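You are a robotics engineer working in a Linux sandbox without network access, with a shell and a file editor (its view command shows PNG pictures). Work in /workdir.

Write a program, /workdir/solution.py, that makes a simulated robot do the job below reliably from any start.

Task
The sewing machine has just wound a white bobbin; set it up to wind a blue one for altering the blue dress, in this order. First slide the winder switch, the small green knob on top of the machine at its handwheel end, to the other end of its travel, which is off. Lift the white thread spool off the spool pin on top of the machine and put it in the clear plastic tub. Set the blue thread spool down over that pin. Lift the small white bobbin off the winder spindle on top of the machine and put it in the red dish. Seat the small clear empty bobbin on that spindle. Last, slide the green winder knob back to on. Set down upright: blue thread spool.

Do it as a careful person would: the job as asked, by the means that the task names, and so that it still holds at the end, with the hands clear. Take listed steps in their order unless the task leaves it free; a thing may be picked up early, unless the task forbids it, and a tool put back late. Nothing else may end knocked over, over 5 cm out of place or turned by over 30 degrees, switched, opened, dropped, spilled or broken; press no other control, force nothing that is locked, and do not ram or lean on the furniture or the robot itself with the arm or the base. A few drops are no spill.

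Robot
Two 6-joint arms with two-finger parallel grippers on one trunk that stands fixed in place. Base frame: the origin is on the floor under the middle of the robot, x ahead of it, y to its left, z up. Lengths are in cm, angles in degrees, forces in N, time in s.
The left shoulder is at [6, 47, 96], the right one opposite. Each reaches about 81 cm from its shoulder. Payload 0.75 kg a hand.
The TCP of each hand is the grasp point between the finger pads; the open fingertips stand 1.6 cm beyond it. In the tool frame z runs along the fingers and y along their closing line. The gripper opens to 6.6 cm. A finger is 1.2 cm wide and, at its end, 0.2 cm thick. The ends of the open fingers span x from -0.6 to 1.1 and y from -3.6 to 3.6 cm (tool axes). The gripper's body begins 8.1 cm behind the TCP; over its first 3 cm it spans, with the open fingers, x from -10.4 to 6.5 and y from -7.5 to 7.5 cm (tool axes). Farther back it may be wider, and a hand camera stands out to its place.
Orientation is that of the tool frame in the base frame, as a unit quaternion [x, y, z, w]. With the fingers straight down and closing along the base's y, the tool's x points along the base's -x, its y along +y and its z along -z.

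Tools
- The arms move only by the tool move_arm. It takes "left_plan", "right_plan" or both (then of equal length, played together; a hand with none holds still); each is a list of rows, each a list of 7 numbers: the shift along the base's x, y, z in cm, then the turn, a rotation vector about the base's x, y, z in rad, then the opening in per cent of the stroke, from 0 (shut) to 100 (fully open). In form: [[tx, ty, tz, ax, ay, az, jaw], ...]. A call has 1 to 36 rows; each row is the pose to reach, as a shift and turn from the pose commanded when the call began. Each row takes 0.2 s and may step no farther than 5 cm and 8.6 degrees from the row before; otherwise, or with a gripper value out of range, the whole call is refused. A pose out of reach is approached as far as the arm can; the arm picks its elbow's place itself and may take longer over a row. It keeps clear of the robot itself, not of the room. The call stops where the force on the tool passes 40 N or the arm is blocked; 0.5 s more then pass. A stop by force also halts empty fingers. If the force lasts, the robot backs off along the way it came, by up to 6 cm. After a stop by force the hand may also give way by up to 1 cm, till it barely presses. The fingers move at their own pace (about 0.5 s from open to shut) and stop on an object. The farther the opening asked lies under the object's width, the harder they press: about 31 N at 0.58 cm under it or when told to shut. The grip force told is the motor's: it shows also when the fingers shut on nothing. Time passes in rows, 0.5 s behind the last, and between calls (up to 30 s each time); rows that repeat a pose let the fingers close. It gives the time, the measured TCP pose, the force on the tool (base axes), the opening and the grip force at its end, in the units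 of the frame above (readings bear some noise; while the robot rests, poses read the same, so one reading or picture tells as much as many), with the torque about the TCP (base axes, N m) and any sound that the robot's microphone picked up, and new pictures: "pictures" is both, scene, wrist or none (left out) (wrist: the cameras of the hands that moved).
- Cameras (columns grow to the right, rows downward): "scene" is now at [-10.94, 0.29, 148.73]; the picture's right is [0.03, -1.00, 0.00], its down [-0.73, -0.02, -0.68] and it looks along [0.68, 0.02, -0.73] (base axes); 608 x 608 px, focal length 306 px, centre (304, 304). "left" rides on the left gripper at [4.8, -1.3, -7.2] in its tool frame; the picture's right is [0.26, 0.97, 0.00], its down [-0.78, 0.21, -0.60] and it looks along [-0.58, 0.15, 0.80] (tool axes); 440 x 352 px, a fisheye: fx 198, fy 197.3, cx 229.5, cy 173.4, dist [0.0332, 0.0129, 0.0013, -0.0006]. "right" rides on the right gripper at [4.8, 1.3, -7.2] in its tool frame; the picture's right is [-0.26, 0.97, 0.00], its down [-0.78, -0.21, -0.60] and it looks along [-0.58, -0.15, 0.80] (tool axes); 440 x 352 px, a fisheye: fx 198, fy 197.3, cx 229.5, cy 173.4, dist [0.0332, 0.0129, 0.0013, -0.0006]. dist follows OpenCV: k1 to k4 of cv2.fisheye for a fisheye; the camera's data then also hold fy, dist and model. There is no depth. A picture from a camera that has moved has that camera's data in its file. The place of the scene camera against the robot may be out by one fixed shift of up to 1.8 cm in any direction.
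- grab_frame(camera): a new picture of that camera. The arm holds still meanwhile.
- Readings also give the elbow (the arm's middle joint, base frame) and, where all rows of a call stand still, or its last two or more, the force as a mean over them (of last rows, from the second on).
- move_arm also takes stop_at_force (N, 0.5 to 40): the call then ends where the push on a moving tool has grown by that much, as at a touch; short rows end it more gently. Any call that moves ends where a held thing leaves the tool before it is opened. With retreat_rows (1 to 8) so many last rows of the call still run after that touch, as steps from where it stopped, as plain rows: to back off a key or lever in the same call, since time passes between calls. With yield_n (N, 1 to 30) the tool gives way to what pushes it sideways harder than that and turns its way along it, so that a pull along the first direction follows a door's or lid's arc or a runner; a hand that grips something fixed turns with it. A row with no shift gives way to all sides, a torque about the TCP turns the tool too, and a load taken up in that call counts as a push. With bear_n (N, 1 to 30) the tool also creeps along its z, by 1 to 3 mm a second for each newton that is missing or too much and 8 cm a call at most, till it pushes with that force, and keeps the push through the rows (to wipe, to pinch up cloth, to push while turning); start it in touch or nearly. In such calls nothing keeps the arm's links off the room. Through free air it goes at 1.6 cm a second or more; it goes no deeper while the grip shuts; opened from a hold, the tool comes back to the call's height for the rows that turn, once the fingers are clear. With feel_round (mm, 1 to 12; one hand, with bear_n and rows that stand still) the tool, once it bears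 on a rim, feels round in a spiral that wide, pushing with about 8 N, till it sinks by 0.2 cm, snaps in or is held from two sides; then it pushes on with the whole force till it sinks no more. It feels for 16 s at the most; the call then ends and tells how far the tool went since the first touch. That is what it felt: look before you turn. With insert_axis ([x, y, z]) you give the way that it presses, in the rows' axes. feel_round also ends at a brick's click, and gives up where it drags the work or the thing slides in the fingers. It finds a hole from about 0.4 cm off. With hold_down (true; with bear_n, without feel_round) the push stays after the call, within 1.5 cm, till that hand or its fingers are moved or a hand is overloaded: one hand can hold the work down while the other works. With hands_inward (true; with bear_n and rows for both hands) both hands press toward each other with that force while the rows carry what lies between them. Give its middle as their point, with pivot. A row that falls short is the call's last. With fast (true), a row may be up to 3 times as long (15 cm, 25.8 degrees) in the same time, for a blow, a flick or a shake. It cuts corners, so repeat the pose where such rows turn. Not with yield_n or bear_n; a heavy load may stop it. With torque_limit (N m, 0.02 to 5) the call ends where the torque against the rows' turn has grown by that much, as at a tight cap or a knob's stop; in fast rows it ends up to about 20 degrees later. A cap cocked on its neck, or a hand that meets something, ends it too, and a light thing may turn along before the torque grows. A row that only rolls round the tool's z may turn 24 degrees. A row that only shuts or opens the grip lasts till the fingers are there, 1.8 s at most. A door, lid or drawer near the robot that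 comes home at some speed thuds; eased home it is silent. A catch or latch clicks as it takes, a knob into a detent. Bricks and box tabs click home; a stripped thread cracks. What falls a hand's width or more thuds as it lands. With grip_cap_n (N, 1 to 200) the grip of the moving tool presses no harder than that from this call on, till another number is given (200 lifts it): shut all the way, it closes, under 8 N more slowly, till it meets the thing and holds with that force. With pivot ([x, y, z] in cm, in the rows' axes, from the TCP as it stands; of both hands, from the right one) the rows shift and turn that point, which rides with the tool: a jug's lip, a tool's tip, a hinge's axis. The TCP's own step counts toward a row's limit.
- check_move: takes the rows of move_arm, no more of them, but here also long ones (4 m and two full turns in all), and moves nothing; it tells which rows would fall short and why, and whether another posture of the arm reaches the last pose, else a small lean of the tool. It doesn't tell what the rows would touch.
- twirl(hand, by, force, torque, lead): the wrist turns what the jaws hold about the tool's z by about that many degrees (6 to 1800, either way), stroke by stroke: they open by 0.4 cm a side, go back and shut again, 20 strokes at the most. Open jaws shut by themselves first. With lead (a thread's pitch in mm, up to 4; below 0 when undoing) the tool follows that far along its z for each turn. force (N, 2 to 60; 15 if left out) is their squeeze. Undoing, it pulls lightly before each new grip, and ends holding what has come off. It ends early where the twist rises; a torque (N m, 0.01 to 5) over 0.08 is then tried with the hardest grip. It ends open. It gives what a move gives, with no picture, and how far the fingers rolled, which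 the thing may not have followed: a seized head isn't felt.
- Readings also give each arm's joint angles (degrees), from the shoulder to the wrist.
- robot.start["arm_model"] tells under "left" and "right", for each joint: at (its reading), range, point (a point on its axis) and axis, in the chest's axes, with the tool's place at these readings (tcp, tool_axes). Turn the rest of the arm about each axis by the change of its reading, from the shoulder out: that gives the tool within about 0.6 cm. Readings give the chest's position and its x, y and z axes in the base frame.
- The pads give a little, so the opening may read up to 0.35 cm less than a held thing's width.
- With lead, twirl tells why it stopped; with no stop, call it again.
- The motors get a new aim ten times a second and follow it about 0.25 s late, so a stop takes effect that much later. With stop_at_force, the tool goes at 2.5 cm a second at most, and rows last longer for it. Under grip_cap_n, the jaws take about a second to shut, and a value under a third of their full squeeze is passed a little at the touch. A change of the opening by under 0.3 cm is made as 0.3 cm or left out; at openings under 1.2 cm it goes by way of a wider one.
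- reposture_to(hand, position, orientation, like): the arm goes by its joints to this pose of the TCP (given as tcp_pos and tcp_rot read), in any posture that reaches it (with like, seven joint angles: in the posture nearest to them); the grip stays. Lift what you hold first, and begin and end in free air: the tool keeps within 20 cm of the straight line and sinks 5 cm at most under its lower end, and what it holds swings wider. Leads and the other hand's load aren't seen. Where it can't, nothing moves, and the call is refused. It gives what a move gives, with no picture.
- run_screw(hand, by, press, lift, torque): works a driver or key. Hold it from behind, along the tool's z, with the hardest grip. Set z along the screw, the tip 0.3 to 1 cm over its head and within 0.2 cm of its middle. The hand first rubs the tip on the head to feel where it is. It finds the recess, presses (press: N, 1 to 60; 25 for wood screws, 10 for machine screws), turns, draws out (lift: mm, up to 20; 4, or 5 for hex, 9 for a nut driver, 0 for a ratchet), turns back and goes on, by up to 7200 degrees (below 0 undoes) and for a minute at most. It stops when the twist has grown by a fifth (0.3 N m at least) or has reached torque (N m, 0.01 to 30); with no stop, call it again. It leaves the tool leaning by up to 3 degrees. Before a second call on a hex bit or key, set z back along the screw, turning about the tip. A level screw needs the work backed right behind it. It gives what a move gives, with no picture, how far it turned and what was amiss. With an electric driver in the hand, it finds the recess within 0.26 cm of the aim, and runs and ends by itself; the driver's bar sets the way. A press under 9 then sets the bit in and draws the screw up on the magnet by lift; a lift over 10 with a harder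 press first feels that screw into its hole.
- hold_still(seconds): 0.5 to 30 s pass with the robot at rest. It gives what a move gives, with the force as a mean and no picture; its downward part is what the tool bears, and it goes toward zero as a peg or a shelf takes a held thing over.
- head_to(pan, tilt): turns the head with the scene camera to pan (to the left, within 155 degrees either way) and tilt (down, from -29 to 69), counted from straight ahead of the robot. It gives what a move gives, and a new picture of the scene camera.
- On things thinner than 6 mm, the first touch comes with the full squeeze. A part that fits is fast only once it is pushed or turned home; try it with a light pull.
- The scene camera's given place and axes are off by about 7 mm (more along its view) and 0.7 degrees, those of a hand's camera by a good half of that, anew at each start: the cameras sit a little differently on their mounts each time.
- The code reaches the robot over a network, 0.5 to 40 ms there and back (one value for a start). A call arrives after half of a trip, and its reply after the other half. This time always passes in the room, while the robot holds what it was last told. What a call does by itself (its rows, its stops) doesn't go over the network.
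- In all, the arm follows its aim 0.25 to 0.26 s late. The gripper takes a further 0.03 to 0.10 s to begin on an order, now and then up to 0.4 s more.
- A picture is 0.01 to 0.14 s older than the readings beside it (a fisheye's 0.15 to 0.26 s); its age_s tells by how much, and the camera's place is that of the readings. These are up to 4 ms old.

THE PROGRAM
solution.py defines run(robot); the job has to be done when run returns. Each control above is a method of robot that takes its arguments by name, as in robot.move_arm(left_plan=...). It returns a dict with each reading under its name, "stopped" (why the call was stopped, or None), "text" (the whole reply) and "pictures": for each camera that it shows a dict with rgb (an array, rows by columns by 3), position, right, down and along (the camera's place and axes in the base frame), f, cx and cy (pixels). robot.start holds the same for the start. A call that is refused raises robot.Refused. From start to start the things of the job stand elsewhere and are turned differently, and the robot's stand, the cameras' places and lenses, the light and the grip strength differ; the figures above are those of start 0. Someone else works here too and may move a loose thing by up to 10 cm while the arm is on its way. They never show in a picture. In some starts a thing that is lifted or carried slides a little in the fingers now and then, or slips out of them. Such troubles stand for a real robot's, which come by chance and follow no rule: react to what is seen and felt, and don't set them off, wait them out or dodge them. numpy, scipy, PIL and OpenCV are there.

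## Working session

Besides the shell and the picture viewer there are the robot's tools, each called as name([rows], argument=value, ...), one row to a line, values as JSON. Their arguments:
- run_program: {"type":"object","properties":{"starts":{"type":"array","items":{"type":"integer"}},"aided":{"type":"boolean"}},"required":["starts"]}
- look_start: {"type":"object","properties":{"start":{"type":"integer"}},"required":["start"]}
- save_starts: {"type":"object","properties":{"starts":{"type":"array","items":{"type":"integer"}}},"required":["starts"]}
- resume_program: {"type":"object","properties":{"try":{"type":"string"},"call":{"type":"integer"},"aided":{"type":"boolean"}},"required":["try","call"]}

Start 0 reads:
t: 0.0
left_tcp_pos: [30.07, 47.01, 115.77]
left_tcp_rot: [-0.001, 1.0, 0.001, -0.004]
left_contact_force: [-0.4, 0.3, -1.2]
left_ft_torque: [0.0, 0.01, 0.02]
left_width: 6.59
left_grasp_force: 0.1
left_joint angles: [0.1, -19.2, 0.0, 90.8, -0.1, 108.8, 0.1]
left_elbow: [1.7, 46.99, 126.31]
right_tcp_pos: [30.06, -47.03, 115.76]
right_tcp_rot: [-0.001, 1.0, -0.001, -0.003]
right_contact_force: [-0.2, 0.7, -0.3]
right_ft_torque: [-0.01, -0.06, 0.02]
right_width: 6.59
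right_grasp_force: 0.1
right_joint angles: [0.0, -19.2, 0.0, 90.8, -0.1, 108.9, -0.1]
right_elbow: [1.79, -47.0, 126.3]
chest position: [0.01, 0.01, 95.98]
chest axes: [[1.0, 0.0, 0.0], [0.0, 1.0, 0.0], [0.0, 0.0, 1.0]]
head pan, tilt: [1.7, 46.9]
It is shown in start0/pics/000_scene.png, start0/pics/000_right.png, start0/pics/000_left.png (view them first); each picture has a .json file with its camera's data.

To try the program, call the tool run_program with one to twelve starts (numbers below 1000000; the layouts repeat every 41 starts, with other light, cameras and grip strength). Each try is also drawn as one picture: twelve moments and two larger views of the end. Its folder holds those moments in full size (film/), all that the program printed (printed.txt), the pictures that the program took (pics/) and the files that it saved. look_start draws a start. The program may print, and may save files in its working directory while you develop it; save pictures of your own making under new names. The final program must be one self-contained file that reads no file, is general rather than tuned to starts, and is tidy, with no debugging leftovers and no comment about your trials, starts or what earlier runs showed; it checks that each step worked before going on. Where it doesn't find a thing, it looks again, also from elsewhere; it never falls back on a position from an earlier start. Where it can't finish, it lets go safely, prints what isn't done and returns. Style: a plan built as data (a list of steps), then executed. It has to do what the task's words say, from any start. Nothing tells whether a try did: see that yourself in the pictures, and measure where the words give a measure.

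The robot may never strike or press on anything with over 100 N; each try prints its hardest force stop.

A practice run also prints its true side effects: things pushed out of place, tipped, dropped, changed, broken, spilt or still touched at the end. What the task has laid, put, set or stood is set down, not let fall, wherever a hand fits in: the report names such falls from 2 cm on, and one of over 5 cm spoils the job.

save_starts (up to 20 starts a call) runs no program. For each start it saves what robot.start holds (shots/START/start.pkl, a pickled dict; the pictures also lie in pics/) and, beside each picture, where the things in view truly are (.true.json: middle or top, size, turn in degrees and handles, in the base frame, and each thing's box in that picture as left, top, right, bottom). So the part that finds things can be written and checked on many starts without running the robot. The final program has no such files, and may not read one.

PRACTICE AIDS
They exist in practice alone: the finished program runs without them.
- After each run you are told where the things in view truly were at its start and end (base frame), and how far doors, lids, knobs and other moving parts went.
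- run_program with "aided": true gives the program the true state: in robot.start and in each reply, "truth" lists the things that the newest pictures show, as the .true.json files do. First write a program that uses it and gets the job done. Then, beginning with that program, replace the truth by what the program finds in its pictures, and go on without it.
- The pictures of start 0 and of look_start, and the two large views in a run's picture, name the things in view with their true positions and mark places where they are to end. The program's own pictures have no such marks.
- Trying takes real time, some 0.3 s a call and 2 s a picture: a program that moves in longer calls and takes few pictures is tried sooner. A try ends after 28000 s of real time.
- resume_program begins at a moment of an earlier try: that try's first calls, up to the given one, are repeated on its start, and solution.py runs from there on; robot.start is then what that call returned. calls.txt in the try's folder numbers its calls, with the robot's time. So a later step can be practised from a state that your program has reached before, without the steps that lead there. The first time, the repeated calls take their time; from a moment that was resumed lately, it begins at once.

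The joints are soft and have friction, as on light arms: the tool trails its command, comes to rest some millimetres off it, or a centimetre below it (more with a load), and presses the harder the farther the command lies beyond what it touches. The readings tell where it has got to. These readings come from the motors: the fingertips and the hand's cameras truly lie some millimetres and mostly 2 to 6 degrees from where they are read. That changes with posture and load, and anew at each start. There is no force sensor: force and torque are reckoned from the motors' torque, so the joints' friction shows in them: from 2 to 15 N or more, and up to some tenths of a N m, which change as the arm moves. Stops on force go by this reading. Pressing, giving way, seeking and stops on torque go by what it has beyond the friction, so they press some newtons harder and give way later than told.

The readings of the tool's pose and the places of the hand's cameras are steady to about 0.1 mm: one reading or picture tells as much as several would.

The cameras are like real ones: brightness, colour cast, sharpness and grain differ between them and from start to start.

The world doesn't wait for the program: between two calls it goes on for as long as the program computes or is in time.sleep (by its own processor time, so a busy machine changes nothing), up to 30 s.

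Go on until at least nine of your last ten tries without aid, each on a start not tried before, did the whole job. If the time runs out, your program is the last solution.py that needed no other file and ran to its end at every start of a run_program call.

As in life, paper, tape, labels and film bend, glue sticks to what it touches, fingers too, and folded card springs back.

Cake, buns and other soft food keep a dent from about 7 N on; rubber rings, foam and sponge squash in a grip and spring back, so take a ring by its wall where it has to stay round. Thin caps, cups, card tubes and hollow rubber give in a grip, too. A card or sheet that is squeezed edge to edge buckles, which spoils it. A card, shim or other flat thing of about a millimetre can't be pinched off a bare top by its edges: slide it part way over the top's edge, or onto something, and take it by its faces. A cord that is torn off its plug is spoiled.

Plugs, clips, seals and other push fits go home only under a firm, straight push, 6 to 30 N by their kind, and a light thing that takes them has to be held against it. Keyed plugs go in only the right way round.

```bash
cd /workdir; ls -laR . | head -50; cat start0/pics/*.json; nproc; free -g; python3 -V; python3 -c "import cv2, scipy, numpy; print(cv2.__version__, scipy.__version__, numpy.__version__)"; pip list 2>/dev/null
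```

```text
.:
total 16
drwxr-xr-x  4 agent agent 4096 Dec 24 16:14 .
drwxr-xr-x 22 root  root  4096 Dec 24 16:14 ..
drwxr-xr-x  2 agent agent 4096 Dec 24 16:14 pics
drwxr-xr-x  3 agent agent 4096 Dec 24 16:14 start0

./pics:
total 8
drwxr-xr-x 2 agent agent 4096 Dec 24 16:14 .
drwxr-xr-x 4 agent agent 4096 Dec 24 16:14 ..

./start0:
total 12
drwxr-xr-x 3 agent agent 4096 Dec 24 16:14 .
drwxr-xr-x 4 agent agent 4096 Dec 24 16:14 ..
drwxr-xr-x 2 agent agent 4096 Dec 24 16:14 pics

./start0/pics:
total 848
drwxr-xr-x 2 agent agent   4096 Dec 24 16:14 .
drwxr-xr-x 3 agent agent   4096 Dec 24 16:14 ..
-rw-r--r-- 1 agent agent    270 Jan  1  1970 000_left.json
-rw-r--r-- 1 agent agent 203281 Jan  1  1970 000_left.png
-rw-r--r-- 1 agent agent    273 Jan  1  1970 000_right.json
-rw-r--r-- 1 agent agent 185952 Jan  1  1970 000_right.png
-rw-r--r-- 1 agent agent    196 Jan  1  1970 000_scene.json
-rw-r--r-- 1 agent agent 450903 Jan  1  1970 000_scene.png
{"position": [25.39, 45.78, 123.12], "right": [-0.2573, 0.9663, 0.0039], "down": [0.7794, 0.2051, 0.592], "along": [0.5713, 0.1553, -0.806], "f": 198.0, "cx": 229.5, "cy": 173.4, "fy": 197.3, "dist": [0.0332, 0.0129, 0.0013, -0.0006], "model": "fisheye", "age_s": 0.172}{"position": [25.32, -45.75, 123.06], "right": [0.2555, 0.9668, -0.0026], "down": [0.78, -0.2046, 0.5913], "along": [0.5712, -0.1531, -0.8064], "f": 198.0, "cx": 229.5, "cy": 173.4, "fy": 197.3, "dist": [0.0332, 0.0129, 0.0013, -0.0006], "model": "fisheye", "age_s": 0.241}{"position": [-10.94, 0.29, 148.73], "right": [0.0299, -0.9996, 0.0], "down": [-0.7296, -0.0218, -0.6835], "along": [0.6832, 0.0204, -0.7299], "f": 306.2, "cx": 304.0, "cy": 304.0, "age_s": 0.104}2
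               total        used        free      shared  buff/cache   available
Mem:               3           0           3           0           0           3
Swap:              0           0           0
Python 3.13.15
4.12.0 1.16.1 2.3.5
```

View /workdir/start0/pics/000_scene.png

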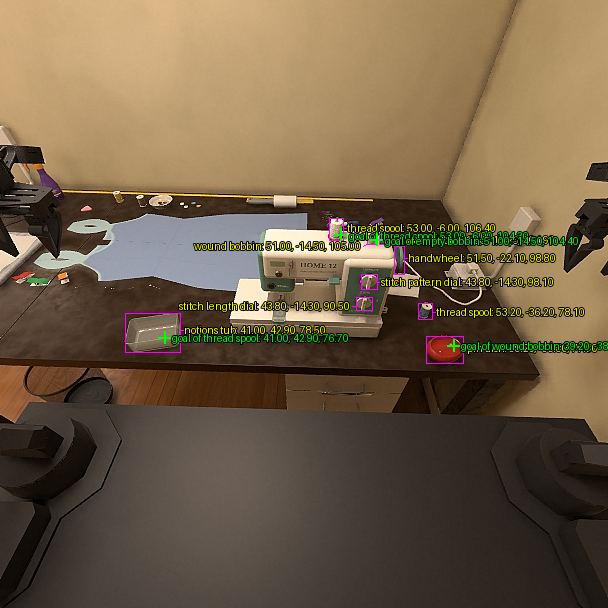

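View /workdir/start0/pics/000_right.png

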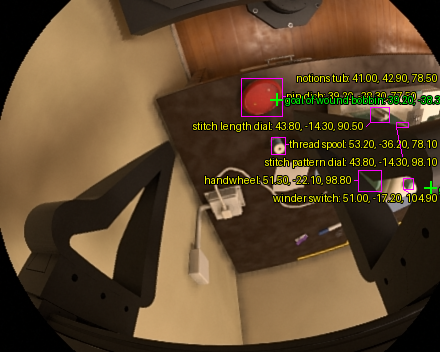

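View /workdir/start0/pics/000_left.png

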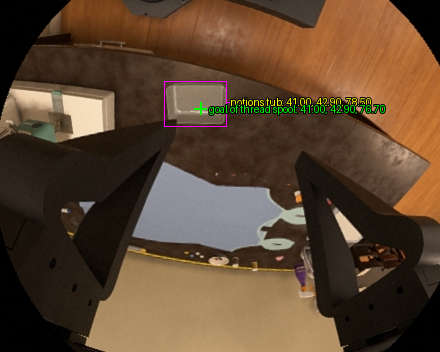

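save_starts(starts=[0,1,2,3,4,5,6,7,8,9,10,11,12,13,14,15,16,17,18,19])

```text
shots/0: start.pkl, pics/000_scene.true.json, pics/000_right.true.json, pics/000_left.true.json
shots/1: start.pkl, pics/000_scene.true.json, pics/000_right.true.json, pics/000_left.true.json
shots/2: start.pkl, pics/000_scene.true.json, pics/000_right.true.json, pics/000_left.true.json
shots/3: start.pkl, pics/000_scene.true.json, pics/000_right.true.json, pics/000_left.true.json
shots/4: start.pkl, pics/000_scene.true.json, pics/000_right.true.json, pics/000_left.true.json
shots/5: start.pkl, pics/000_scene.true.json, pics/000_right.true.json, pics/000_left.true.json
shots/6: start.pkl, pics/000_scene.true.json, pics/000_right.true.json, pics/000_left.true.json
shots/7: start.pkl, pics/000_scene.true.json, pics/000_right.true.json, pics/000_left.true.json
shots/8: start.pkl, pics/000_scene.true.json, pics/000_right.true.json, pics/000_left.true.json
shots/9: start.pkl, pics/000_scene.true.json, pics/000_right.true.json, pics/000_left.true.json
shots/10: start.pkl, pics/000_scene.true.json, pics/000_right.true.json, pics/000_left.true.json
shots/11: start.pkl, pics/000_scene.true.json, pics/000_right.true.json, pics/000_left.true.json
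shots/12: start.pkl, pics/000_scene.true.json, pics/000_right.true.json, pics/000_left.true.json
shots/13: start.pkl, pics/000_scene.true.json, pics/000_right.true.json, pics/000_left.true.json
shots/14: start.pkl, pics/000_scene.true.json, pics/000_right.true.json, pics/000_left.true.json
shots/15: start.pkl, pics/000_scene.true.json, pics/000_right.true.json, pics/000_left.true.json
shots/16: start.pkl, pics/000_scene.true.json, pics/000_right.true.json, pics/000_left.true.json
shots/17: start.pkl, pics/000_scene.true.json, pics/000_right.true.json, pics/000_left.true.json
shots/18: start.pkl, pics/000_scene.true.json, pics/000_right.true.json, pics/000_left.true.json
shots/19: start.pkl, pics/000_scene.true.json, pics/000_right.true.json, pics/000_left.true.json
```

```bash
cd /workdir; ls shots/0 shots/0/pics; cat shots/0/pics/*.true.json; python3 -c "
import pickle
d=pickle.load(open('shots/0/start.pkl','rb'))
for k,v in d.items():
    if k=='pictures':
        for c,p in v.items(): print(c,{a:(b if a!='rgb' else b.shape) for a,b in p.items()})
    else: print(k,':',v)
"
```

```text
shots/0:
pics
start.pkl

shots/0/pics:
000_left.json
000_left.png
000_left.true.json
000_right.json
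000_right.png
000_right.true.json
000_scene.json
000_scene.png
000_scene.true.json
{"time_s": 0.0, "things": [{"name": "winder switch", "centre": [51.0, -17.2, 104.9], "handles": [[51.0, -17.2, 105.2]], "moves": "slides", "axis": [1.0, 0.0, 0.0], "now": 1.4, "shut_open": [0.0, 1.4]}, {"name": "thread spool", "centre": [53.0, -6.0, 106.4], "size": [2.9, 2.8, 4.2], "yaw": -90.0, "tilt": 0, "foot_top_z": [104.3, 108.5]}, {"name": "notions tub", "centre": [41.0, 42.9, 78.5], "size": [13.0, 9.0, 5.0], "yaw": 103.0, "tilt": 0, "foot_top_z": [76.0, 81.0], "box": [164, 81, 226, 126]}, {"name": "thread spool", "centre": [53.2, -36.2, 78.1], "size": [2.9, 2.8, 4.2], "yaw": -65.0, "tilt": 0, "foot_top_z": [76.0, 80.2]}, {"name": "spool pin", "top": [53.0, -6.0, 104.3], "size": [3.2, 3.2], "yaw": -90.0}, {"name": "wound bobbin", "centre": [51.0, -14.5, 105.0], "size": [2.0, 2.0, 1.2], "yaw": -90.0, "tilt": 0, "foot_top_z": [104.4, 105.6]}, {"name": "pin dish", "centre": [39.2, -38.3, 77.5], "size": [10.0, 8.0, 3.0], "yaw": -71.0, "tilt": 0, "foot_top_z": [76.0, 79.0]}, {"name": "bobbin winder", "top": [51.0, -14.5, 104.4], "size": [2.2, 2.2], "yaw": -90.0}, {"name": "handwheel", "centre": [51.5, -22.1, 98.8], "handles": [[51.5, -22.5, 98.8]], "moves": "turns", "axis": [0.0, -1.0, 0.0], "pivot": [51.5, -20.7, 98.8], "now": -0.0, "shut_open": [0.0, 360.0]}, {"name": "stitch pattern dial", "centre": [43.8, -14.3, 98.1], "handles": [[43.8, -14.3, 98.1]], "moves": "turns", "axis": [1.0, 0.0, 0.0], "pivot": [44.7, -14.3, 98.1], "now": 0.0, "shut_open": [0.0, 90.0]}, {"name": "stitch length dial", "centre": [43.8, -14.3, 90.5], "handles": [[43.8, -14.3, 90.5]], "moves": "turns", "axis": [1.0, 0.0, 0.0], "pivot": [44.7, -14.3, 90.5], "now": 0.0, "shut_open": [0.0, 180.0]}]}{"time_s": 0.0, "things":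 [{"name": "winder switch", "centre": [51.0, -17.2, 104.9], "handles": [[51.0, -17.2, 105.2]], "moves": "slides", "axis": [1.0, 0.0, 0.0], "now": 1.4, "shut_open": [0.0, 1.4], "box": [403, 178, 413, 189]}, {"name": "thread spool", "centre": [53.0, -6.0, 106.4], "size": [2.9, 2.8, 4.2], "yaw": -90.0, "tilt": 0, "foot_top_z": [104.3, 108.5]}, {"name": "notions tub", "centre": [41.0, 42.9, 78.5], "size": [13.0, 9.0, 5.0], "yaw": 103.0, "tilt": 0, "foot_top_z": [76.0, 81.0], "box": [443, 63, 461, 96]}, {"name": "thread spool", "centre": [53.2, -36.2, 78.1], "size": [2.9, 2.8, 4.2], "yaw": -65.0, "tilt": 0, "foot_top_z": [76.0, 80.2], "box": [271, 137, 285, 154]}, {"name": "spool pin", "top": [53.0, -6.0, 104.3], "size": [3.2, 3.2], "yaw": -90.0}, {"name": "wound bobbin", "centre": [51.0, -14.5, 105.0], "size": [2.0, 2.0, 1.2], "yaw": -90.0, "tilt": 0, "foot_top_z": [104.4, 105.6]}, {"name": "pin dish", "centre": [39.2, -38.3, 77.5], "size": [10.0, 8.0, 3.0], "yaw": -71.0, "tilt": 0, "foot_top_z": [76.0, 79.0], "box": [241, 78, 282, 116]}, {"name": "bobbin winder", "top": [51.0, -14.5, 104.4], "size": [2.2, 2.2], "yaw": -90.0}, {"name": "handwheel", "centre": [51.5, -22.1, 98.8], "handles": [[51.5, -22.5, 98.8]], "moves": "turns", "axis": [0.0, -1.0, 0.0], "pivot": [51.5, -20.7, 98.8], "now": -0.0, "shut_open": [0.0, 360.0], "box": [358, 170, 381, 191]}, {"name": "stitch pattern dial", "centre": [43.8, -14.3, 98.1], "handles": [[43.8, -14.3, 98.1]], "moves": "turns", "axis": [1.0, 0.0, 0.0], "pivot": [44.7, -14.3, 98.1], "now": 0.0, "shut_open": [0.0, 90.0], "box": [396, 122, 408, 127]}, {"name": "stitch length dial", "centre": [43.8, -14.3, 90.5], "handles": [[43.8, -14.3, 90.5]], "moves": "turns", "axis": [1.0, 0.0, 0.0], "pivot": [44.7, -14.3, 90.5], "now": 0.0, "shut_open":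 [0.0, 180.0], "box": [370, 107, 389, 122]}]}{"time_s": 0.0, "things": [{"name": "winder switch", "centre": [51.0, -17.2, 104.9], "handles": [[51.0, -17.2, 105.2]], "moves": "slides", "axis": [1.0, 0.0, 0.0], "now": 1.4, "shut_open": [0.0, 1.4], "box": [379, 236, 386, 244]}, {"name": "thread spool", "centre": [53.0, -6.0, 106.4], "size": [2.9, 2.8, 4.2], "yaw": -90.0, "tilt": 0, "foot_top_z": [104.3, 108.5], "box": [329, 218, 343, 240]}, {"name": "notions tub", "centre": [41.0, 42.9, 78.5], "size": [13.0, 9.0, 5.0], "yaw": 103.0, "tilt": 0, "foot_top_z": [76.0, 81.0], "box": [125, 313, 180, 352]}, {"name": "thread spool", "centre": [53.2, -36.2, 78.1], "size": [2.9, 2.8, 4.2], "yaw": -65.0, "tilt": 0, "foot_top_z": [76.0, 80.2], "box": [418, 303, 432, 319]}, {"name": "spool pin", "top": [53.0, -6.0, 104.3], "size": [3.2, 3.2], "yaw": -90.0}, {"name": "wound bobbin", "centre": [51.0, -14.5, 105.0], "size": [2.0, 2.0, 1.2], "yaw": -90.0, "tilt": 0, "foot_top_z": [104.4, 105.6], "box": [367, 235, 376, 244]}, {"name": "pin dish", "centre": [39.2, -38.3, 77.5], "size": [10.0, 8.0, 3.0], "yaw": -71.0, "tilt": 0, "foot_top_z": [76.0, 79.0], "box": [426, 336, 463, 363]}, {"name": "bobbin winder", "top": [51.0, -14.5, 104.4], "size": [2.2, 2.2], "yaw": -90.0}, {"name": "handwheel", "centre": [51.5, -22.1, 98.8], "handles": [[51.5, -22.5, 98.8]], "moves": "turns", "axis": [0.0, -1.0, 0.0], "pivot": [51.5, -20.7, 98.8], "now": -0.0, "shut_open": [0.0, 360.0], "box": [394, 246, 404, 274]}, {"name": "stitch pattern dial", "centre": [43.8, -14.3, 98.1], "handles": [[43.8, -14.3, 98.1]], "moves": "turns", "axis": [1.0, 0.0, 0.0], "pivot": [44.7, -14.3, 98.1], "now": 0.0, "shut_open": [0.0, 90.0], "box": [361, 274, 377, 289]}, {"name": "stitch length dial", "centre": [43.8, -14.3, 90.5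], "handles": [[43.8, -14.3, 90.5]], "moves": "turns", "axis": [1.0, 0.0, 0.0], "pivot": [44.7, -14.3, 90.5], "now": 0.0, "shut_open": [0.0, 180.0], "box": [356, 297, 372, 310]}]}stopped : None
text : t: 0.0
left_tcp_pos: [30.07, 47.01, 115.77]
left_tcp_rot: [-0.001, 1.0, 0.001, -0.004]
left_contact_force: [-0.4, 0.3, -1.2]
left_ft_torque: [0.0, 0.01, 0.02]
left_width: 6.59
left_grasp_force: 0.1
left_joint angles: [0.1, -19.2, 0.0, 90.8, -0.1, 108.8, 0.1]
left_elbow: [1.7, 46.99, 126.31]
right_tcp_pos: [30.06, -47.03, 115.76]
right_tcp_rot: [-0.001, 1.0, -0.001, -0.003]
right_contact_force: [-0.2, 0.7, -0.3]
right_ft_torque: [-0.01, -0.06, 0.02]
right_width: 6.59
right_grasp_force: 0.1
right_joint angles: [0.0, -19.2, 0.0, 90.8, -0.1, 108.9, -0.1]
right_elbow: [1.79, -47.0, 126.3]
chest position: [0.01, 0.01, 95.98]
chest axes: [[1.0, 0.0, 0.0], [0.0, 1.0, 0.0], [0.0, 0.0, 1.0]]
head pan, tilt: [1.7, 46.9]
t : 0.0
left_tcp_pos : [30.07, 47.01, 115.77]
left_tcp_rot : [-0.001, 1.0, 0.001, -0.004]
left_contact_force : [-0.4, 0.3, -1.2]
left_ft_torque : [0.0, 0.01, 0.02]
left_width : 6.59
left_grasp_force : 0.1
left_joint angles : [0.1, -19.2, 0.0, 90.8, -0.1, 108.8, 0.1]
left_elbow : [1.7, 46.99, 126.31]
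right_tcp_pos : [30.06, -47.03, 115.76]
right_tcp_rot : [-0.001, 1.0, -0.001, -0.003]
right_contact_force : [-0.2, 0.7, -0.3]
right_ft_torque : [-0.01, -0.06, 0.02]
right_width : 6.59
right_grasp_force : 0.1
right_joint angles : [0.0, -19.2, 0.0, 90.8, -0.1, 108.9, -0.1]
right_elbow : [1.79, -47.0, 126.3]
chest position : [0.01, 0.01, 95.98]
chest axes : [[1.0, 0.0, 0.0], [0.0, 1.0, 0.0], [0.0, 0.0, 1.0]]
head pan, tilt : [1.7, 46.9]
scene {'position': array([-10.94,   0.29, 148.73]), 'right': array([ 0.0299, -0.9996,  0.    ]), 'down': array([-0.7296, -0.0218, -0.6835]), 'along': array([ 0.6832,  0.0204, -0.7299]), 'f': 306.2, 'cx': 304.0, 'cy': 304.0, 'age_s': 0.104, 'rgb': (608, 608, 3)}
right {'position': array([ 25.32, -45.75, 123.06]), 'right': array([ 0.2555,  0.9668, -0.0026]), 'down': array([ 0.78  , -0.2046,  0.5913]), 'along': array([ 0.5712, -0.1531, -0.8064]), 'f': 198.0, 'cx': 229.5, 'cy': 173.4, 'fy': 197.3, 'dist': array([ 0.0332,  0.0129,  0.0013, -0.0006]), 'model': 'fisheye', 'age_s': 0.241, 'rgb': (352, 440, 3)}
left {'position': array([ 25.39,  45.78, 123.12]), 'right': array([-0.2573,  0.9663,  0.0039]), 'down': array([0.7794, 0.2051, 0.592 ]), 'along': array([ 0.5713,  0.1553, -0.806 ]), 'f': 198.0, 'cx': 229.5, 'cy': 173.4, 'fy': 197.3, 'dist': array([ 0.0332,  0.0129,  0.0013, -0.0006]), 'model': 'fisheye', 'age_s': 0.172, 'rgb': (352, 440, 3)}
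arm_model : {'left': {'at': [0.09, -19.22, 0.0, 90.82, -0.09, 108.84, 0.1], 'range': [[-175.0, 175.0], [-104.0, 70.0], [0.0, 0.0], [2.0, 178.0], [-175.0, 175.0], [-105.0, 126.0], [-175.0, 175.0]], 'point': [[6.0, 47.0, -4.81], [6.0, 47.0, 0.0], [6.0, 47.0, 0.0], [1.75, 47.01, 30.29], [20.72, 46.98, 36.6], [30.21, 46.96, 39.76], [30.13, 46.98, 29.28]], 'axis': [[0.0, 0.0, -1.0], [0.0016, 1.0, 0.0], [0.0, 0.0, 0.0], [0.0016, 1.0, 0.0], [-0.9489, 0.0015, -0.3157], [0.0011, 1.0, 0.0015], [0.0076, -0.0015, 1.0]], 'slides': [False, False, False, False, False, False, False], 'tcp': [30.07, 46.99, 19.78], 'tool_axes': [[-1.0, -0.0014, 0.0068], [-0.0014, 1.0, 0.0015], [-0.0069, 0.0015, -1.0]]}, 'right': {'at': [0.04, -19.2, 0.0, 90.76, -0.1, 108.88, -0.09], 'range': [[-175.0, 175.0], [-104.0, 70.0], [0.0, 0.0], [2.0, 178.0], [-175.0, 175.0], [-105.0, 126.0], [-175.0, 175.0]], 'point': [[6.0, -47.0, -4.8], [6.0, -47.0, 0.0], [6.0, -47.0, 0.0], [1.76, -47.0, 30.29], [20.73, -46.99, 36.62], [30.22, -46.98, 39.78], [30.14, -47.0, 29.3]], 'axis': [[0.0, 0.0, 1.0], [-0.0007, 1.0, 0.0], [0.0, 0.0, 0.0], [-0.0007, 1.0, 0.0], [0.9487, 0.0007, 0.3163], [-0.0002, 1.0, -0.0016], [-0.0078, -0.0016, -1.0]], 'slides': [False, False, False, False, False, False, False], 'tcp': [30.07, -47.02, 19.8], 'tool_axes': [[-1.0, -0.0009, 0.007], [-0.0009, 1.0, -0.0016], [-0.007, -0.0016, -1.0]]}}
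```

save_starts(starts=[20,21,22,23,24,25,26,27,28,29])

```text
shots/20: start.pkl, pics/000_scene.true.json, pics/000_right.true.json, pics/000_left.true.json
shots/21: start.pkl, pics/000_scene.true.json, pics/000_right.true.json, pics/000_left.true.json
shots/22: start.pkl, pics/000_scene.true.json, pics/000_right.true.json, pics/000_left.true.json
shots/23: start.pkl, pics/000_scene.true.json, pics/000_right.true.json, pics/000_left.true.json
shots/24: start.pkl, pics/000_scene.true.json, pics/000_right.true.json, pics/000_left.true.json
shots/25: start.pkl, pics/000_scene.true.json, pics/000_right.true.json, pics/000_left.true.json
shots/26: start.pkl, pics/000_scene.true.json, pics/000_right.true.json, pics/000_left.true.json
shots/27: start.pkl, pics/000_scene.true.json, pics/000_right.true.json, pics/000_left.true.json
shots/28: start.pkl, pics/000_scene.true.json, pics/000_right.true.json, pics/000_left.true.json
shots/29: start.pkl, pics/000_scene.true.json, pics/000_right.true.json, pics/000_left.true.json
```

```bash
cd /workdir; python3 -c "
import json,pickle
for s in range(20):
    t=json.load(open(f'shots/{s}/pics/000_scene.true.json'))
    d=pickle.load(open(f'shots/{s}/start.pkl','rb'))
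    print('---',s, d['chest position'], d['head pan, tilt'], d['pictures']['scene']['position'], d['pictures']['scene']['f'], d['right_tcp_pos'], d['pictures']['right']['f'])
    for x in t['things']:
        if 'dial' in x['name'] or 'handwheel' in x['name']: continue
        print('  ',x['name'],x.get('centre',x.get('top')),x.get('size'),x.get('yaw'),x.get('axis'),x.get('now'),x.get('shut_open'))
"
```

```text
--- 0 [0.01, 0.01, 95.98] [1.7, 46.9] [-10.94   0.29 148.73] 306.2 [30.06, -47.03, 115.76] 198.0
   winder switch [51.0, -17.2, 104.9] None None [1.0, 0.0, 0.0] 1.4 [0.0, 1.4]
   thread spool [53.0, -6.0, 106.4] [2.9, 2.8, 4.2] -90.0 None None None
   notions tub [41.0, 42.9, 78.5] [13.0, 9.0, 5.0] 103.0 None None None
   thread spool [53.2, -36.2, 78.1] [2.9, 2.8, 4.2] -65.0 None None None
   spool pin [53.0, -6.0, 104.3] [3.2, 3.2] -90.0 None None None
   wound bobbin [51.0, -14.5, 105.0] [2.0, 2.0, 1.2] -90.0 None None None
   pin dish [39.2, -38.3, 77.5] [10.0, 8.0, 3.0] -71.0 None None None
   bobbin winder [51.0, -14.5, 104.4] [2.2, 2.2] -90.0 None None None
--- 1 [-0.01, -0.02, 95.99] [7.3, 41.6] [-10.43   1.32 149.66] 233.5 [30.05, -47.0, 115.83] 198.0
   thread spool [53.0, -6.0, 106.4] [2.9, 2.8, 4.2] -90.0 None None None
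   notions tub [40.8, 54.5, 78.5] [13.0, 9.0, 5.0] -94.0 None None None
   thread spool [48.0, -30.6, 78.1] [2.9, 2.8, 4.2] 172.0 None None None
   spool pin [53.0, -6.0, 104.3] [3.2, 3.2] -90.0 None None None
   wound bobbin [51.0, -14.5, 105.0] [2.0, 2.0, 1.2] -90.0 None None None
   pin dish [37.1, -32.4, 77.5] [10.0, 8.0, 3.0] -110.0 None None None
   empty bobbin [49.6, -38.7, 76.6] [2.0, 2.0, 1.2] -172.0 None None None
   bobbin winder [51.0, -14.5, 104.4] [2.2, 2.2] -90.0 None None None
   power switch [48.0, -21.1, 86.4] None None [0.0, 0.0, 1.0] -0.0 [0.0, 1.4]
--- 2 [-0.0, 0.0, 96.02] [2.2, 44.8] [-10.7    0.39 149.09] 287.6 [30.06, -46.97, 115.83] 198.0
   winder switch [46.0, -22.2, 104.9] None None [1.0, 0.0, 0.0] 1.4 [0.0, 1.4]
   thread spool [48.0, -11.0, 106.4] [2.9, 2.8, 4.2] -90.0 None None None
   notions tub [45.1, 53.1, 78.5] [13.0, 9.0, 5.0] -112.0 None None None
   thread spool [37.1, -32.9, 78.1] [2.9, 2.8, 4.2] 61.0 None None None
   spool pin [48.0, -11.0, 104.3] [3.2, 3.2] -90.0 None None None
   wound bobbin [46.0, -19.5, 105.0] [2.0, 2.0, 1.2] -90.0 None None None
   pin dish [40.2, -45.6, 77.5] [10.0, 8.0, 3.0] 62.0 None None None
   empty bobbin [42.2, -35.4, 76.6] [2.0, 2.0, 1.2] 42.0 None None None
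   bobbin winder [46.0, -19.5, 104.4] [2.2, 2.2] -90.0 None None None
   power switch [43.0, -26.1, 86.4] None None [0.0, 0.0, 1.0] -0.0 [0.0, 1.4]
   reverse lever [39.9, -11.1, 96.9] None None [0.0, 0.0, -1.0] -0.0 [0.0, 1.2]
--- 3 [0.01, 0.0, 96.01] [5.1, 42.7] [-10.5    0.91 149.46] 268.5 [30.07, -46.98, 115.83] 198.0
   winder switch [51.0, -17.2, 104.9] None None [1.0, 0.0, 0.0] 1.4 [0.0, 1.4]
   thread spool [53.0, -6.0, 106.4] [2.9, 2.8, 4.2] -90.0 None None None
   notions tub [42.0, 59.7, 78.5] [13.0, 9.0, 5.0] 60.0 None None None
   thread spool [46.7, -28.8, 78.1] [2.9, 2.8, 4.2] -126.0 None None None
   spool pin [53.0, -6.0, 104.3] [3.2, 3.2] -90.0 None None None
   wound bobbin [51.0, -14.5, 105.0] [2.0, 2.0, 1.2] -90.0 None None None
   pin dish [37.7, -38.6, 77.5] [10.0, 8.0, 3.0] -111.0 None None None
   empty bobbin [55.5, -44.5, 76.6] [2.0, 2.0, 1.2] 153.0 None None None
   bobbin winder [51.0, -14.5, 104.4] [2.2, 2.2] -90.0 None None None
--- 4 [-0.01, -0.01, 96.01] [8.5, 44.1] [-10.73   1.49 149.21] 275.8 [30.03, -47.0, 115.87] 198.0
   winder switch [51.0, -17.2, 104.9] None None [1.0, 0.0, 0.0] 1.4 [0.0, 1.4]
   thread spool [53.0, -6.0, 106.4] [2.9, 2.8, 4.2] -90.0 None None None
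   notions tub [39.2, 59.2, 78.5] [13.0, 9.0, 5.0] -4.0 None None None
   thread spool [56.6, -39.6, 78.1] [2.9, 2.8, 4.2] -73.0 None None None
   spool pin [53.0, -6.0, 104.3] [3.2, 3.2] -90.0 None None None
   wound bobbin [51.0, -14.5, 105.0] [2.0, 2.0, 1.2] -90.0 None None None
   pin dish [42.7, -39.4, 77.5] [10.0, 8.0, 3.0] -48.0 None None None
   empty bobbin [55.1, -34.6, 76.6] [2.0, 2.0, 1.2] 174.0 None None None
   bobbin winder [51.0, -14.5, 104.4] [2.2, 2.2] -90.0 None None None
--- 5 [-0.0, 0.0, 96.01] [3.4, 37.2] [ -9.96   0.64 150.47] 300.9 [30.05, -47.01, 115.86] 198.0
   winder switch [51.0, -17.2, 104.9] None None [1.0, 0.0, 0.0] 1.4 [0.0, 1.4]
   thread spool [53.0, -6.0, 106.4] [2.9, 2.8, 4.2] -90.0 None None None
   notions tub [44.7, 51.9, 78.5] [13.0, 9.0, 5.0] 9.0 None None None
   thread spool [55.4, -25.7, 78.1] [2.9, 2.8, 4.2] -161.0 None None None
   spool pin [53.0, -6.0, 104.3] [3.2, 3.2] -90.0 None None None
   wound bobbin [51.0, -14.5, 105.0] [2.0, 2.0, 1.2] -90.0 None None None
   pin dish [39.4, -42.4, 77.5] [10.0, 8.0, 3.0] 32.0 None None None
   empty bobbin [52.1, -37.8, 76.6] [2.0, 2.0, 1.2] -133.0 None None None
   bobbin winder [51.0, -14.5, 104.4] [2.2, 2.2] -90.0 None None None
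--- 6 [-0.02, 0.0, 95.98] [-1.0, 35.0] [ -9.75  -0.19 150.88] 279.0 [30.04, -46.99, 115.81] 198.0
   winder switch [51.0, -17.2, 104.9] None None [1.0, 0.0, 0.0] 1.4 [0.0, 1.4]
   thread spool [53.0, -6.0, 106.4] [2.9, 2.8, 4.2] -90.0 None None None
   notions tub [44.4, 34.9, 78.5] [13.0, 9.0, 5.0] 102.0 None None None
   thread spool [49.5, -25.1, 78.1] [2.9, 2.8, 4.2] 3.0 None None None
   spool pin [53.0, -6.0, 104.3] [3.2, 3.2] -90.0 None None None
   wound bobbin [51.0, -14.5, 105.0] [2.0, 2.0, 1.2] -90.0 None None None
   pin dish [44.2, -37.8, 77.5] [10.0, 8.0, 3.0] 176.0 None None None
   empty bobbin [56.4, -37.1, 76.6] [2.0, 2.0, 1.2] -139.0 None None None
   bobbin winder [51.0, -14.5, 104.4] [2.2, 2.2] -90.0 None None None
--- 7 [0.02, -0.0, 95.99] [6.9, 41.2] [-10.39   1.25 149.73] 269.6 [30.02, -46.98, 115.84] 198.0
   winder switch [51.0, -17.2, 104.9] None None [1.0, 0.0, 0.0] 1.4 [0.0, 1.4]
   thread spool [53.0, -6.0, 106.4] [2.9, 2.8, 4.2] -90.0 None None None
   notions tub [48.0, 50.1, 78.5] [13.0, 9.0, 5.0] -111.0 None None None
   thread spool [52.6, -31.4, 78.1] [2.9, 2.8, 4.2] -149.0 None None None
   spool pin [53.0, -6.0, 104.3] [3.2, 3.2] -90.0 None None None
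   wound bobbin [51.0, -14.5, 105.0] [2.0, 2.0, 1.2] -90.0 None None None
   pin dish [42.3, -32.5, 77.5] [10.0, 8.0, 3.0] 45.0 None None None
   empty bobbin [49.2, -23.2, 76.6] [2.0, 2.0, 1.2] 65.0 None None None
   bobbin winder [51.0, -14.5, 104.4] [2.2, 2.2] -90.0 None None None
   power switch [48.0, -21.1, 86.4] None None [0.0, 0.0, 1.0] -0.0 [0.0, 1.4]
--- 8 [-0.01, 0.0, 96.0] [7.8, 49.5] [-11.33   1.29 148.3 ] 300.3 [30.06, -47.01, 115.81] 198.0
   winder switch [51.0, -17.2, 104.9] None None [1.0, 0.0, 0.0] 1.4 [0.0, 1.4]
   thread spool [53.0, -6.0, 106.4] [2.9, 2.8, 4.2] -90.0 None None None
   notions tub [42.0, 48.8, 78.5] [13.0, 9.0, 5.0] 112.0 None None None
   thread spool [54.0, -31.0, 78.1] [2.9, 2.8, 4.2] 20.0 None None None
   spool pin [53.0, -6.0, 104.3] [3.2, 3.2] -90.0 None None None
   wound bobbin [51.0, -14.5, 105.0] [2.0, 2.0, 1.2] -90.0 None None None
   pin dish [40.1, -31.8, 77.5] [10.0, 8.0, 3.0] 42.0 None None None
   empty bobbin [55.6, -41.7, 76.6] [2.0, 2.0, 1.2] 49.0 None None None
   bobbin winder [51.0, -14.5, 104.4] [2.2, 2.2] -90.0 None None None
--- 9 [-0.01, -0.01, 96.0] [5.4, 41.1] [-10.34   0.98 149.75] 250.4 [30.02, -47.03, 115.88] 198.0
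   thread spool [53.0, -6.0, 106.4] [2.9, 2.8, 4.2] -90.0 None None None
   notions tub [40.6, 53.1, 78.5] [13.0, 9.0, 5.0] -143.0 None None None
   thread spool [47.3, -30.0, 78.1] [2.9, 2.8, 4.2] -124.0 None None None
   spool pin [53.0, -6.0, 104.3] [3.2, 3.2] -90.0 None None None
   wound bobbin [51.0, -14.5, 105.0] [2.0, 2.0, 1.2] -90.0 None None None
   pin dish [42.4, -40.8, 77.5] [10.0, 8.0, 3.0] 169.0 None None None
   empty bobbin [49.3, -24.3, 76.6] [2.0, 2.0, 1.2] 100.0 None None None
   bobbin winder [51.0, -14.5, 104.4] [2.2, 2.2] -90.0 None None None
   power switch [48.0, -21.1, 86.4] None None [0.0, 0.0, 1.0] -0.0 [0.0, 1.4]
--- 10 [-0.01, 0.03, 96.0] [-0.2, 41.1] [-1.0300e+01 -3.0000e-02  1.4974e+02] 302.6 [30.01, -46.97, 115.83] 198.0
   winder switch [51.0, -17.2, 104.9] None None [1.0, 0.0, 0.0] 1.4 [0.0, 1.4]
   thread spool [53.0, -6.0, 106.4] [2.9, 2.8, 4.2] -90.0 None None None
   notions tub [49.7, 55.4, 78.5] [13.0, 9.0, 5.0] -134.0 None None None
   thread spool [48.4, -25.8, 78.1] [2.9, 2.8, 4.2] -143.0 None None None
   spool pin [53.0, -6.0, 104.3] [3.2, 3.2] -90.0 None None None
   wound bobbin [51.0, -14.5, 105.0] [2.0, 2.0, 1.2] -90.0 None None None
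   pin dish [41.7, -43.4, 77.5] [10.0, 8.0, 3.0] -40.0 None None None
   empty bobbin [49.3, -31.4, 76.6] [2.0, 2.0, 1.2] 62.0 None None None
   bobbin winder [51.0, -14.5, 104.4] [2.2, 2.2] -90.0 None None None
--- 11 [-0.02, -0.0, 95.99] [0.7, 35.6] [-9.8000e+00  1.3000e-01  1.5077e+02] 228.6 [30.05, -47.0, 115.85] 198.0
   thread spool [53.0, -6.0, 106.4] [2.9, 2.8, 4.2] -90.0 None None None
   notions tub [51.3, 54.2, 78.5] [13.0, 9.0, 5.0] -157.0 None None None
   thread spool [45.4, -26.0, 78.1] [2.9, 2.8, 4.2] 18.0 None None None
   spool pin [53.0, -6.0, 104.3] [3.2, 3.2] -90.0 None None None
   wound bobbin [51.0, -14.5, 105.0] [2.0, 2.0, 1.2] -90.0 None None None
   pin dish [43.2, -39.5, 77.5] [10.0, 8.0, 3.0] 113.0 None None None
   empty bobbin [57.7, -37.1, 76.6] [2.0, 2.0, 1.2] 88.0 None None None
   bobbin winder [51.0, -14.5, 104.4] [2.2, 2.2] -90.0 None None None
   power switch [48.0, -21.1, 86.4] None None [0.0, 0.0, 1.0] -0.0 [0.0, 1.4]
--- 12 [0.01, 0.01, 96.0] [3.1, 48.5] [-11.15   0.52 148.46] 232.2 [30.05, -46.98, 115.78] 198.0
   winder switch [41.0, -17.2, 104.9] None None [1.0, 0.0, 0.0] 1.4 [0.0, 1.4]
   thread spool [43.0, -6.0, 106.4] [2.9, 2.8, 4.2] -90.0 None None None
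   notions tub [40.6, 59.3, 78.5] [13.0, 9.0, 5.0] 116.0 None None None
   thread spool [37.6, -27.7, 78.1] [2.9, 2.8, 4.2] 114.0 None None None
   spool pin [43.0, -6.0, 104.3] [3.2, 3.2] -90.0 None None None
   wound bobbin [41.0, -14.5, 105.0] [2.0, 2.0, 1.2] -90.0 None None None
   pin dish [30.2, -39.9, 77.5] [10.0, 8.0, 3.0] -167.0 None None None
   empty bobbin [39.8, -41.3, 76.6] [2.0, 2.0, 1.2] -70.0 None None None
   bobbin winder [41.0, -14.5, 104.4] [2.2, 2.2] -90.0 None None None
   winder spindle [41.0, -14.5, 104.8] None None [0.0, 0.0, 1.0] -0.0 [0.0, 360.0]
   power switch [38.0, -21.1, 86.4] None None [0.0, 0.0, 1.0] -0.0 [0.0, 1.4]
   start button [36.3, 9.8, 93.1] None None [1.0, 0.0, 0.0] -0.0 [0.0, 0.2]
--- 13 [0.01, -0.0, 95.98] [3.0, 36.3] [ -9.88   0.57 150.63] 227.5 [30.05, -47.0, 115.79] 198.0
   thread spool [53.0, -6.0, 106.4] [2.9, 2.8, 4.2] -90.0 None None None
   notions tub [45.0, 58.4, 78.5] [13.0, 9.0, 5.0] -175.0 None None None
   thread spool [45.8, -25.3, 78.1] [2.9, 2.8, 4.2] -166.0 None None None
   spool pin [53.0, -6.0, 104.3] [3.2, 3.2] -90.0 None None None
   wound bobbin [51.0, -14.5, 105.0] [2.0, 2.0, 1.2] -90.0 None None None
   pin dish [38.1, -33.6, 77.5] [10.0, 8.0, 3.0] 84.0 None None None
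   empty bobbin [55.8, -39.8, 76.6] [2.0, 2.0, 1.2] -1.0 None None None
   bobbin winder [51.0, -14.5, 104.4] [2.2, 2.2] -90.0 None None None
   power switch [48.0, -21.1, 86.4] None None [0.0, 0.0, 1.0] -0.0 [0.0, 1.4]
--- 14 [0.0, -0.01, 95.99] [6.3, 40.3] [-10.29   1.14 149.88] 251.9 [30.08, -47.01, 115.83] 198.0
   winder switch [51.0, -17.2, 104.9] None None [1.0, 0.0, 0.0] 1.4 [0.0, 1.4]
   thread spool [53.0, -6.0, 106.4] [2.9, 2.8, 4.2] -90.0 None None None
   notions tub [37.9, 58.3, 78.5] [13.0, 9.0, 5.0] 115.0 None None None
   thread spool [54.0, -28.7, 78.1] [2.9, 2.8, 4.2] -163.0 None None None
   spool pin [53.0, -6.0, 104.3] [3.2, 3.2] -90.0 None None None
   wound bobbin [51.0, -14.5, 105.0] [2.0, 2.0, 1.2] -90.0 None None None
   pin dish [39.5, -38.7, 77.5] [10.0, 8.0, 3.0] -79.0 None None None
   empty bobbin [56.0, -39.0, 76.6] [2.0, 2.0, 1.2] -96.0 None None None
   bobbin winder [51.0, -14.5, 104.4] [2.2, 2.2] -90.0 None None None
--- 15 [-0.01, -0.0, 95.98] [-38.0, 38.3] [-12.3   -6.57 150.26] 226.5 [30.05, -46.98, 115.82] 198.0
   winder switch [38.0, -69.4, 104.9] None None [0.71, -0.71, 0.0] 1.4 [0.0, 1.4]
   thread spool [47.4, -62.9, 106.4] [2.9, 2.8, 4.2] -135.0 None None None
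   notions tub [72.9, -21.8, 78.5] [13.0, 9.0, 5.0] -51.0 None None None
   thread spool [34.6, -77.7, 78.1] [2.9, 2.8, 4.2] 93.0 None None None
   spool pin [47.4, -62.9, 104.3] [3.2, 3.2] -135.0 None None None
   pin dish [21.1, -77.5, 77.5] [10.0, 8.0, 3.0] -133.0 None None None
   empty bobbin [22.7, -85.8, 76.6] [2.0, 2.0, 1.2] 169.0 None None None
   bobbin winder [40.0, -67.5, 104.4] [2.2, 2.2] -135.0 None None None
   reverse lever [41.5, -57.2, 96.9] None None [0.0, 0.0, -1.0] -0.0 [0.0, 1.2]
   presser foot lever [50.3, -53.4, 93.8] None None [0.71, 0.71, 0.0] 19.9 [0.0, 20.0]
   start button [53.8, -47.1, 93.1] None None [0.71, -0.71, 0.0] -0.0 [0.0, 0.2]
   sewing machine [50.7, -57.1, 92.7] [42.0, 16.5, 33.5] -135.0 None None None
   bobbin cover [51.4, -47.2, 83.3] None None [-0.71, 0.71, 0.0] 0.0 [0.0, 3.8]
--- 16 [-0.0, -0.0, 95.98] [5.1, 45.2] [-10.78   0.89 149.01] 308.9 [30.04, -47.01, 115.85] 198.0
   winder switch [41.0, -17.2, 104.9] None None [1.0, 0.0, 0.0] 1.4 [0.0, 1.4]
   thread spool [43.0, -6.0, 106.4] [2.9, 2.8, 4.2] -90.0 None None None
   notions tub [40.0, 54.6, 78.5] [13.0, 9.0, 5.0] 3.0 None None None
   thread spool [42.6, -25.4, 78.1] [2.9, 2.8, 4.2] -90.0 None None None
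   spool pin [43.0, -6.0, 104.3] [3.2, 3.2] -90.0 None None None
   wound bobbin [41.0, -14.5, 105.0] [2.0, 2.0, 1.2] -90.0 None None None
   pin dish [32.5, -40.3, 77.5] [10.0, 8.0, 3.0] 5.0 None None None
   empty bobbin [37.2, -24.2, 76.6] [2.0, 2.0, 1.2] -52.0 None None None
   bobbin winder [41.0, -14.5, 104.4] [2.2, 2.2] -90.0 None None None
   power switch [38.0, -21.1, 86.4] None None [0.0, 0.0, 1.0] -0.0 [0.0, 1.4]
   start button [36.3, 9.8, 93.1] None None [1.0, 0.0, 0.0] -0.0 [0.0, 0.2]
--- 17 [-0.0, -0.01, 95.99] [4.6, 45.7] [-10.83   0.79 148.94] 281.5 [30.06, -46.99, 115.81] 198.0
   winder switch [41.0, -17.2, 104.9] None None [1.0, 0.0, 0.0] 1.4 [0.0, 1.4]
   thread spool [43.0, -6.0, 106.4] [2.9, 2.8, 4.2] -90.0 None None None
   notions tub [33.7, 39.2, 78.5] [13.0, 9.0, 5.0] 41.0 None None None
   thread spool [38.8, -41.0, 78.1] [2.9, 2.8, 4.2] -142.0 None None None
   spool pin [43.0, -6.0, 104.3] [3.2, 3.2] -90.0 None None None
   wound bobbin [41.0, -14.5, 105.0] [2.0, 2.0, 1.2] -90.0 None None None
   pin dish [28.6, -33.1, 77.5] [10.0, 8.0, 3.0] 67.0 None None None
   empty bobbin [40.3, -33.5, 76.6] [2.0, 2.0, 1.2] 15.0 None None None
   bobbin winder [41.0, -14.5, 104.4] [2.2, 2.2] -90.0 None None None
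   power switch [38.0, -21.1, 86.4] None None [0.0, 0.0, 1.0] -0.0 [0.0, 1.4]
   start button [36.3, 9.8, 93.1] None None [1.0, 0.0, 0.0] -0.0 [0.0, 0.2]
--- 18 [0.01, 0.01, 96.0] [1.0, 48.8] [-11.17   0.16 148.4 ] 270.8 [30.05, -47.05, 115.84] 198.0
   winder switch [51.0, -17.2, 104.9] None None [1.0, 0.0, 0.0] 1.4 [0.0, 1.4]
   thread spool [53.0, -6.0, 106.4] [2.9, 2.8, 4.2] -90.0 None None None
   notions tub [43.6, 43.5, 78.5] [13.0, 9.0, 5.0] -168.0 None None None
   thread spool [52.8, -27.3, 78.1] [2.9, 2.8, 4.2] 132.0 None None None
   spool pin [53.0, -6.0, 104.3] [3.2, 3.2] -90.0 None None None
   wound bobbin [51.0, -14.5, 105.0] [2.0, 2.0, 1.2] -90.0 None None None
   pin dish [40.4, -40.1, 77.5] [10.0, 8.0, 3.0] -33.0 None None None
   empty bobbin [54.5, -40.9, 76.6] [2.0, 2.0, 1.2] 80.0 None None None
   bobbin winder [51.0, -14.5, 104.4] [2.2, 2.2] -90.0 None None None
   power switch [48.0, -21.1, 86.4] None None [0.0, 0.0, 1.0] -0.0 [0.0, 1.4]
--- 19 [-0.0, 0.01, 96.0] [5.9, 40.7] [-10.32   1.08 149.81] 277.5 [30.05, -46.95, 115.79] 198.0
   winder switch [46.0, -17.2, 104.9] None None [1.0, 0.0, 0.0] 1.4 [0.0, 1.4]
   thread spool [48.0, -6.0, 106.4] [2.9, 2.8, 4.2] -90.0 None None None
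   notions tub [35.3, 50.1, 78.5] [13.0, 9.0, 5.0] 59.0 None None None
   thread spool [44.1, -43.6, 78.1] [2.9, 2.8, 4.2] 60.0 None None None
   spool pin [48.0, -6.0, 104.3] [3.2, 3.2] -90.0 None None None
   wound bobbin [46.0, -14.5, 105.0] [2.0, 2.0, 1.2] -90.0 None None None
   pin dish [38.8, -32.2, 77.5] [10.0, 8.0, 3.0] 177.0 None None None
   empty bobbin [46.4, -25.5, 76.6] [2.0, 2.0, 1.2] -104.0 None None None
   bobbin winder [46.0, -14.5, 104.4] [2.2, 2.2] -90.0 None None None
   power switch [43.0, -21.1, 86.4] None None [0.0, 0.0, 1.0] -0.0 [0.0, 1.4]
   start button [41.3, 9.8, 93.1] None None [1.0, 0.0, 0.0] -0.0 [0.0, 0.2]
```

```bash
cd /workdir; python3 -c "
import json,pickle
for s in range(20,30):
    t=json.load(open(f'shots/{s}/pics/000_scene.true.json'))
    d=pickle.load(open(f'shots/{s}/start.pkl','rb'))
    print('---',s, d['chest position'], d['head pan, tilt'], d['pictures']['scene']['position'], d['pictures']['scene']['f'], d['right_tcp_pos'], d['pictures']['right']['f'])
    for x in t['things']:
        if x['name'] in ('thread spool','notions tub','pin dish','empty bobbin','bobbin winder','sewing machine'):
            print('  ',x['name'],x.get('centre',x.get('top')),x.get('yaw'))
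"
python3 -c "
import cv2,numpy as np
ims=[cv2.imread(f'shots/{s}/pics/000_scene.png') for s in range(30)]
for k in range(5):
    a=ims[k*6:k*6+6]
    cv2.imwrite(f'/tmp/m{k}.png',np.vstack([np.hstack(a[:3]),np.hstack(a[3:])]))
"
```

```text
--- 20 [0.01, 0.03, 96.0] [3.5, 39.1] [-10.13   0.66 150.1 ] 251.9 [30.06, -46.95, 115.84] 198.0
   thread spool [53.0, -6.0, 106.4] -90.0
   notions tub [48.4, 42.0, 78.5] -117.0
   thread spool [54.2, -40.8, 78.1] 101.0
   pin dish [42.9, -33.0, 77.5] -95.0
   bobbin winder [51.0, -14.5, 104.4] -90.0
--- 21 [0.01, 0.01, 95.99] [7.1, 41.1] [-10.38   1.28 149.75] 259.3 [30.06, -47.02, 115.88] 198.0
   thread spool [53.0, -6.0, 106.4] -90.0
   notions tub [50.4, 48.8, 78.5] -168.0
   thread spool [51.2, -33.1, 78.1] 70.0
   pin dish [41.3, -28.3, 77.5] 1.0
   empty bobbin [57.3, -33.1, 76.6] -30.0
   bobbin winder [51.0, -14.5, 104.4] -90.0
--- 22 [-0.01, 0.0, 96.02] [-6.2, 38.6] [-10.12  -1.16 150.21] 266.3 [30.04, -46.99, 115.84] 198.0
   thread spool [48.0, -11.0, 106.4] -90.0
   notions tub [37.6, 36.6, 78.5] 27.0
   thread spool [43.5, -46.3, 78.1] 15.0
   pin dish [31.9, -48.7, 77.5] 73.0
   empty bobbin [44.9, -39.1, 76.6] -157.0
   bobbin winder [46.0, -19.5, 104.4] -90.0
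--- 23 [-0.0, -0.01, 96.0] [-3.3, 43.1] [-10.53  -0.59 149.39] 234.0 [30.05, -47.01, 115.81] 198.0
   thread spool [53.0, -6.0, 106.4] -90.0
   notions tub [45.4, 37.9, 78.5] 19.0
   thread spool [56.5, -43.2, 78.1] 174.0
   pin dish [40.2, -39.0, 77.5] -144.0
   empty bobbin [54.2, -39.0, 76.6] -144.0
   bobbin winder [51.0, -14.5, 104.4] -90.0
--- 24 [-0.0, -0.0, 96.0] [7.8, 40.5] [-10.34   1.42 149.86] 253.8 [30.03, -46.97, 115.83] 198.0
   thread spool [53.0, -6.0, 106.4] -90.0
   notions tub [39.7, 44.7, 78.5] 56.0
   thread spool [54.5, -36.1, 78.1] 28.0
   pin dish [50.3, -27.1, 77.5] 5.0
   empty bobbin [56.9, -42.4, 76.6] 141.0
   bobbin winder [51.0, -14.5, 104.4] -90.0
--- 25 [-0.01, -0.02, 96.0] [-44.3, 22.8] [-12.35  -8.16 153.31] 284.2 [6.59, -73.37, 115.32] 198.0
   thread spool [40.3, -77.1, 106.4] -135.0
   notions tub [74.2, -38.3, 78.5] 9.0
   thread spool [28.8, -95.4, 78.1] 84.0
   pin dish [14.0, -86.0, 77.5] -179.0
   empty bobbin [25.5, -90.0, 76.6] -150.0
   bobbin winder [32.9, -81.7, 104.4] -135.0
   sewing machine [43.7, -71.2, 92.7] -135.0
--- 26 [-0.0, 0.0, 96.01] [4.1, 43.2] [-10.54   0.73 149.38] 255.3 [30.02, -46.94, 115.78] 198.0
   thread spool [53.0, -11.0, 106.4] -90.0
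   notions tub [42.0, 47.3, 78.5] -149.0
   thread spool [41.2, -42.1, 78.1] 37.0
   pin dish [39.9, -32.3, 77.5] -161.0
   empty bobbin [53.1, -32.7, 76.6] -78.0
   bobbin winder [51.0, -19.5, 104.4] -90.0
--- 27 [0.01, -0.01, 96.0] [1.2, 40.1] [-10.21   0.22 149.92] 293.0 [30.03, -47.01, 115.79] 198.0
   thread spool [53.0, -6.0, 106.4] -90.0
   notions tub [48.1, 39.0, 78.5] 169.0
   thread spool [49.9, -40.5, 78.1] 122.0
   pin dish [38.1, -34.6, 77.5] -68.0
   empty bobbin [49.0, -29.6, 76.6] 95.0
   bobbin winder [51.0, -14.5, 104.4] -90.0
--- 28 [0.0, -0.01, 96.01] [1.4, 33.5] [ -9.64   0.27 151.17] 240.8 [30.08, -46.99, 115.85] 198.0
   thread spool [58.0, -11.0, 106.4] -90.0
   notions tub [53.0, 45.4, 78.5] -128.0
   thread spool [60.2, -41.7, 78.1] -37.0
   pin dish [44.6, -44.2, 77.5] 31.0
   empty bobbin [59.8, -48.0, 76.6] 71.0
   bobbin winder [56.0, -19.5, 104.4] -90.0
--- 29 [-0.01, -0.01, 96.0] [7.3, 46.5] [-10.97   1.25 148.79] 279.2 [30.08, -47.0, 115.83] 198.0
   thread spool [53.0, -6.0, 106.4] -90.0
   notions tub [46.6, 54.0, 78.5] -161.0
   thread spool [39.2, -21.2, 78.1] 138.0
   pin dish [38.8, -37.9, 77.5] 176.0
   bobbin winder [51.0, -14.5, 104.4] -90.0
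```

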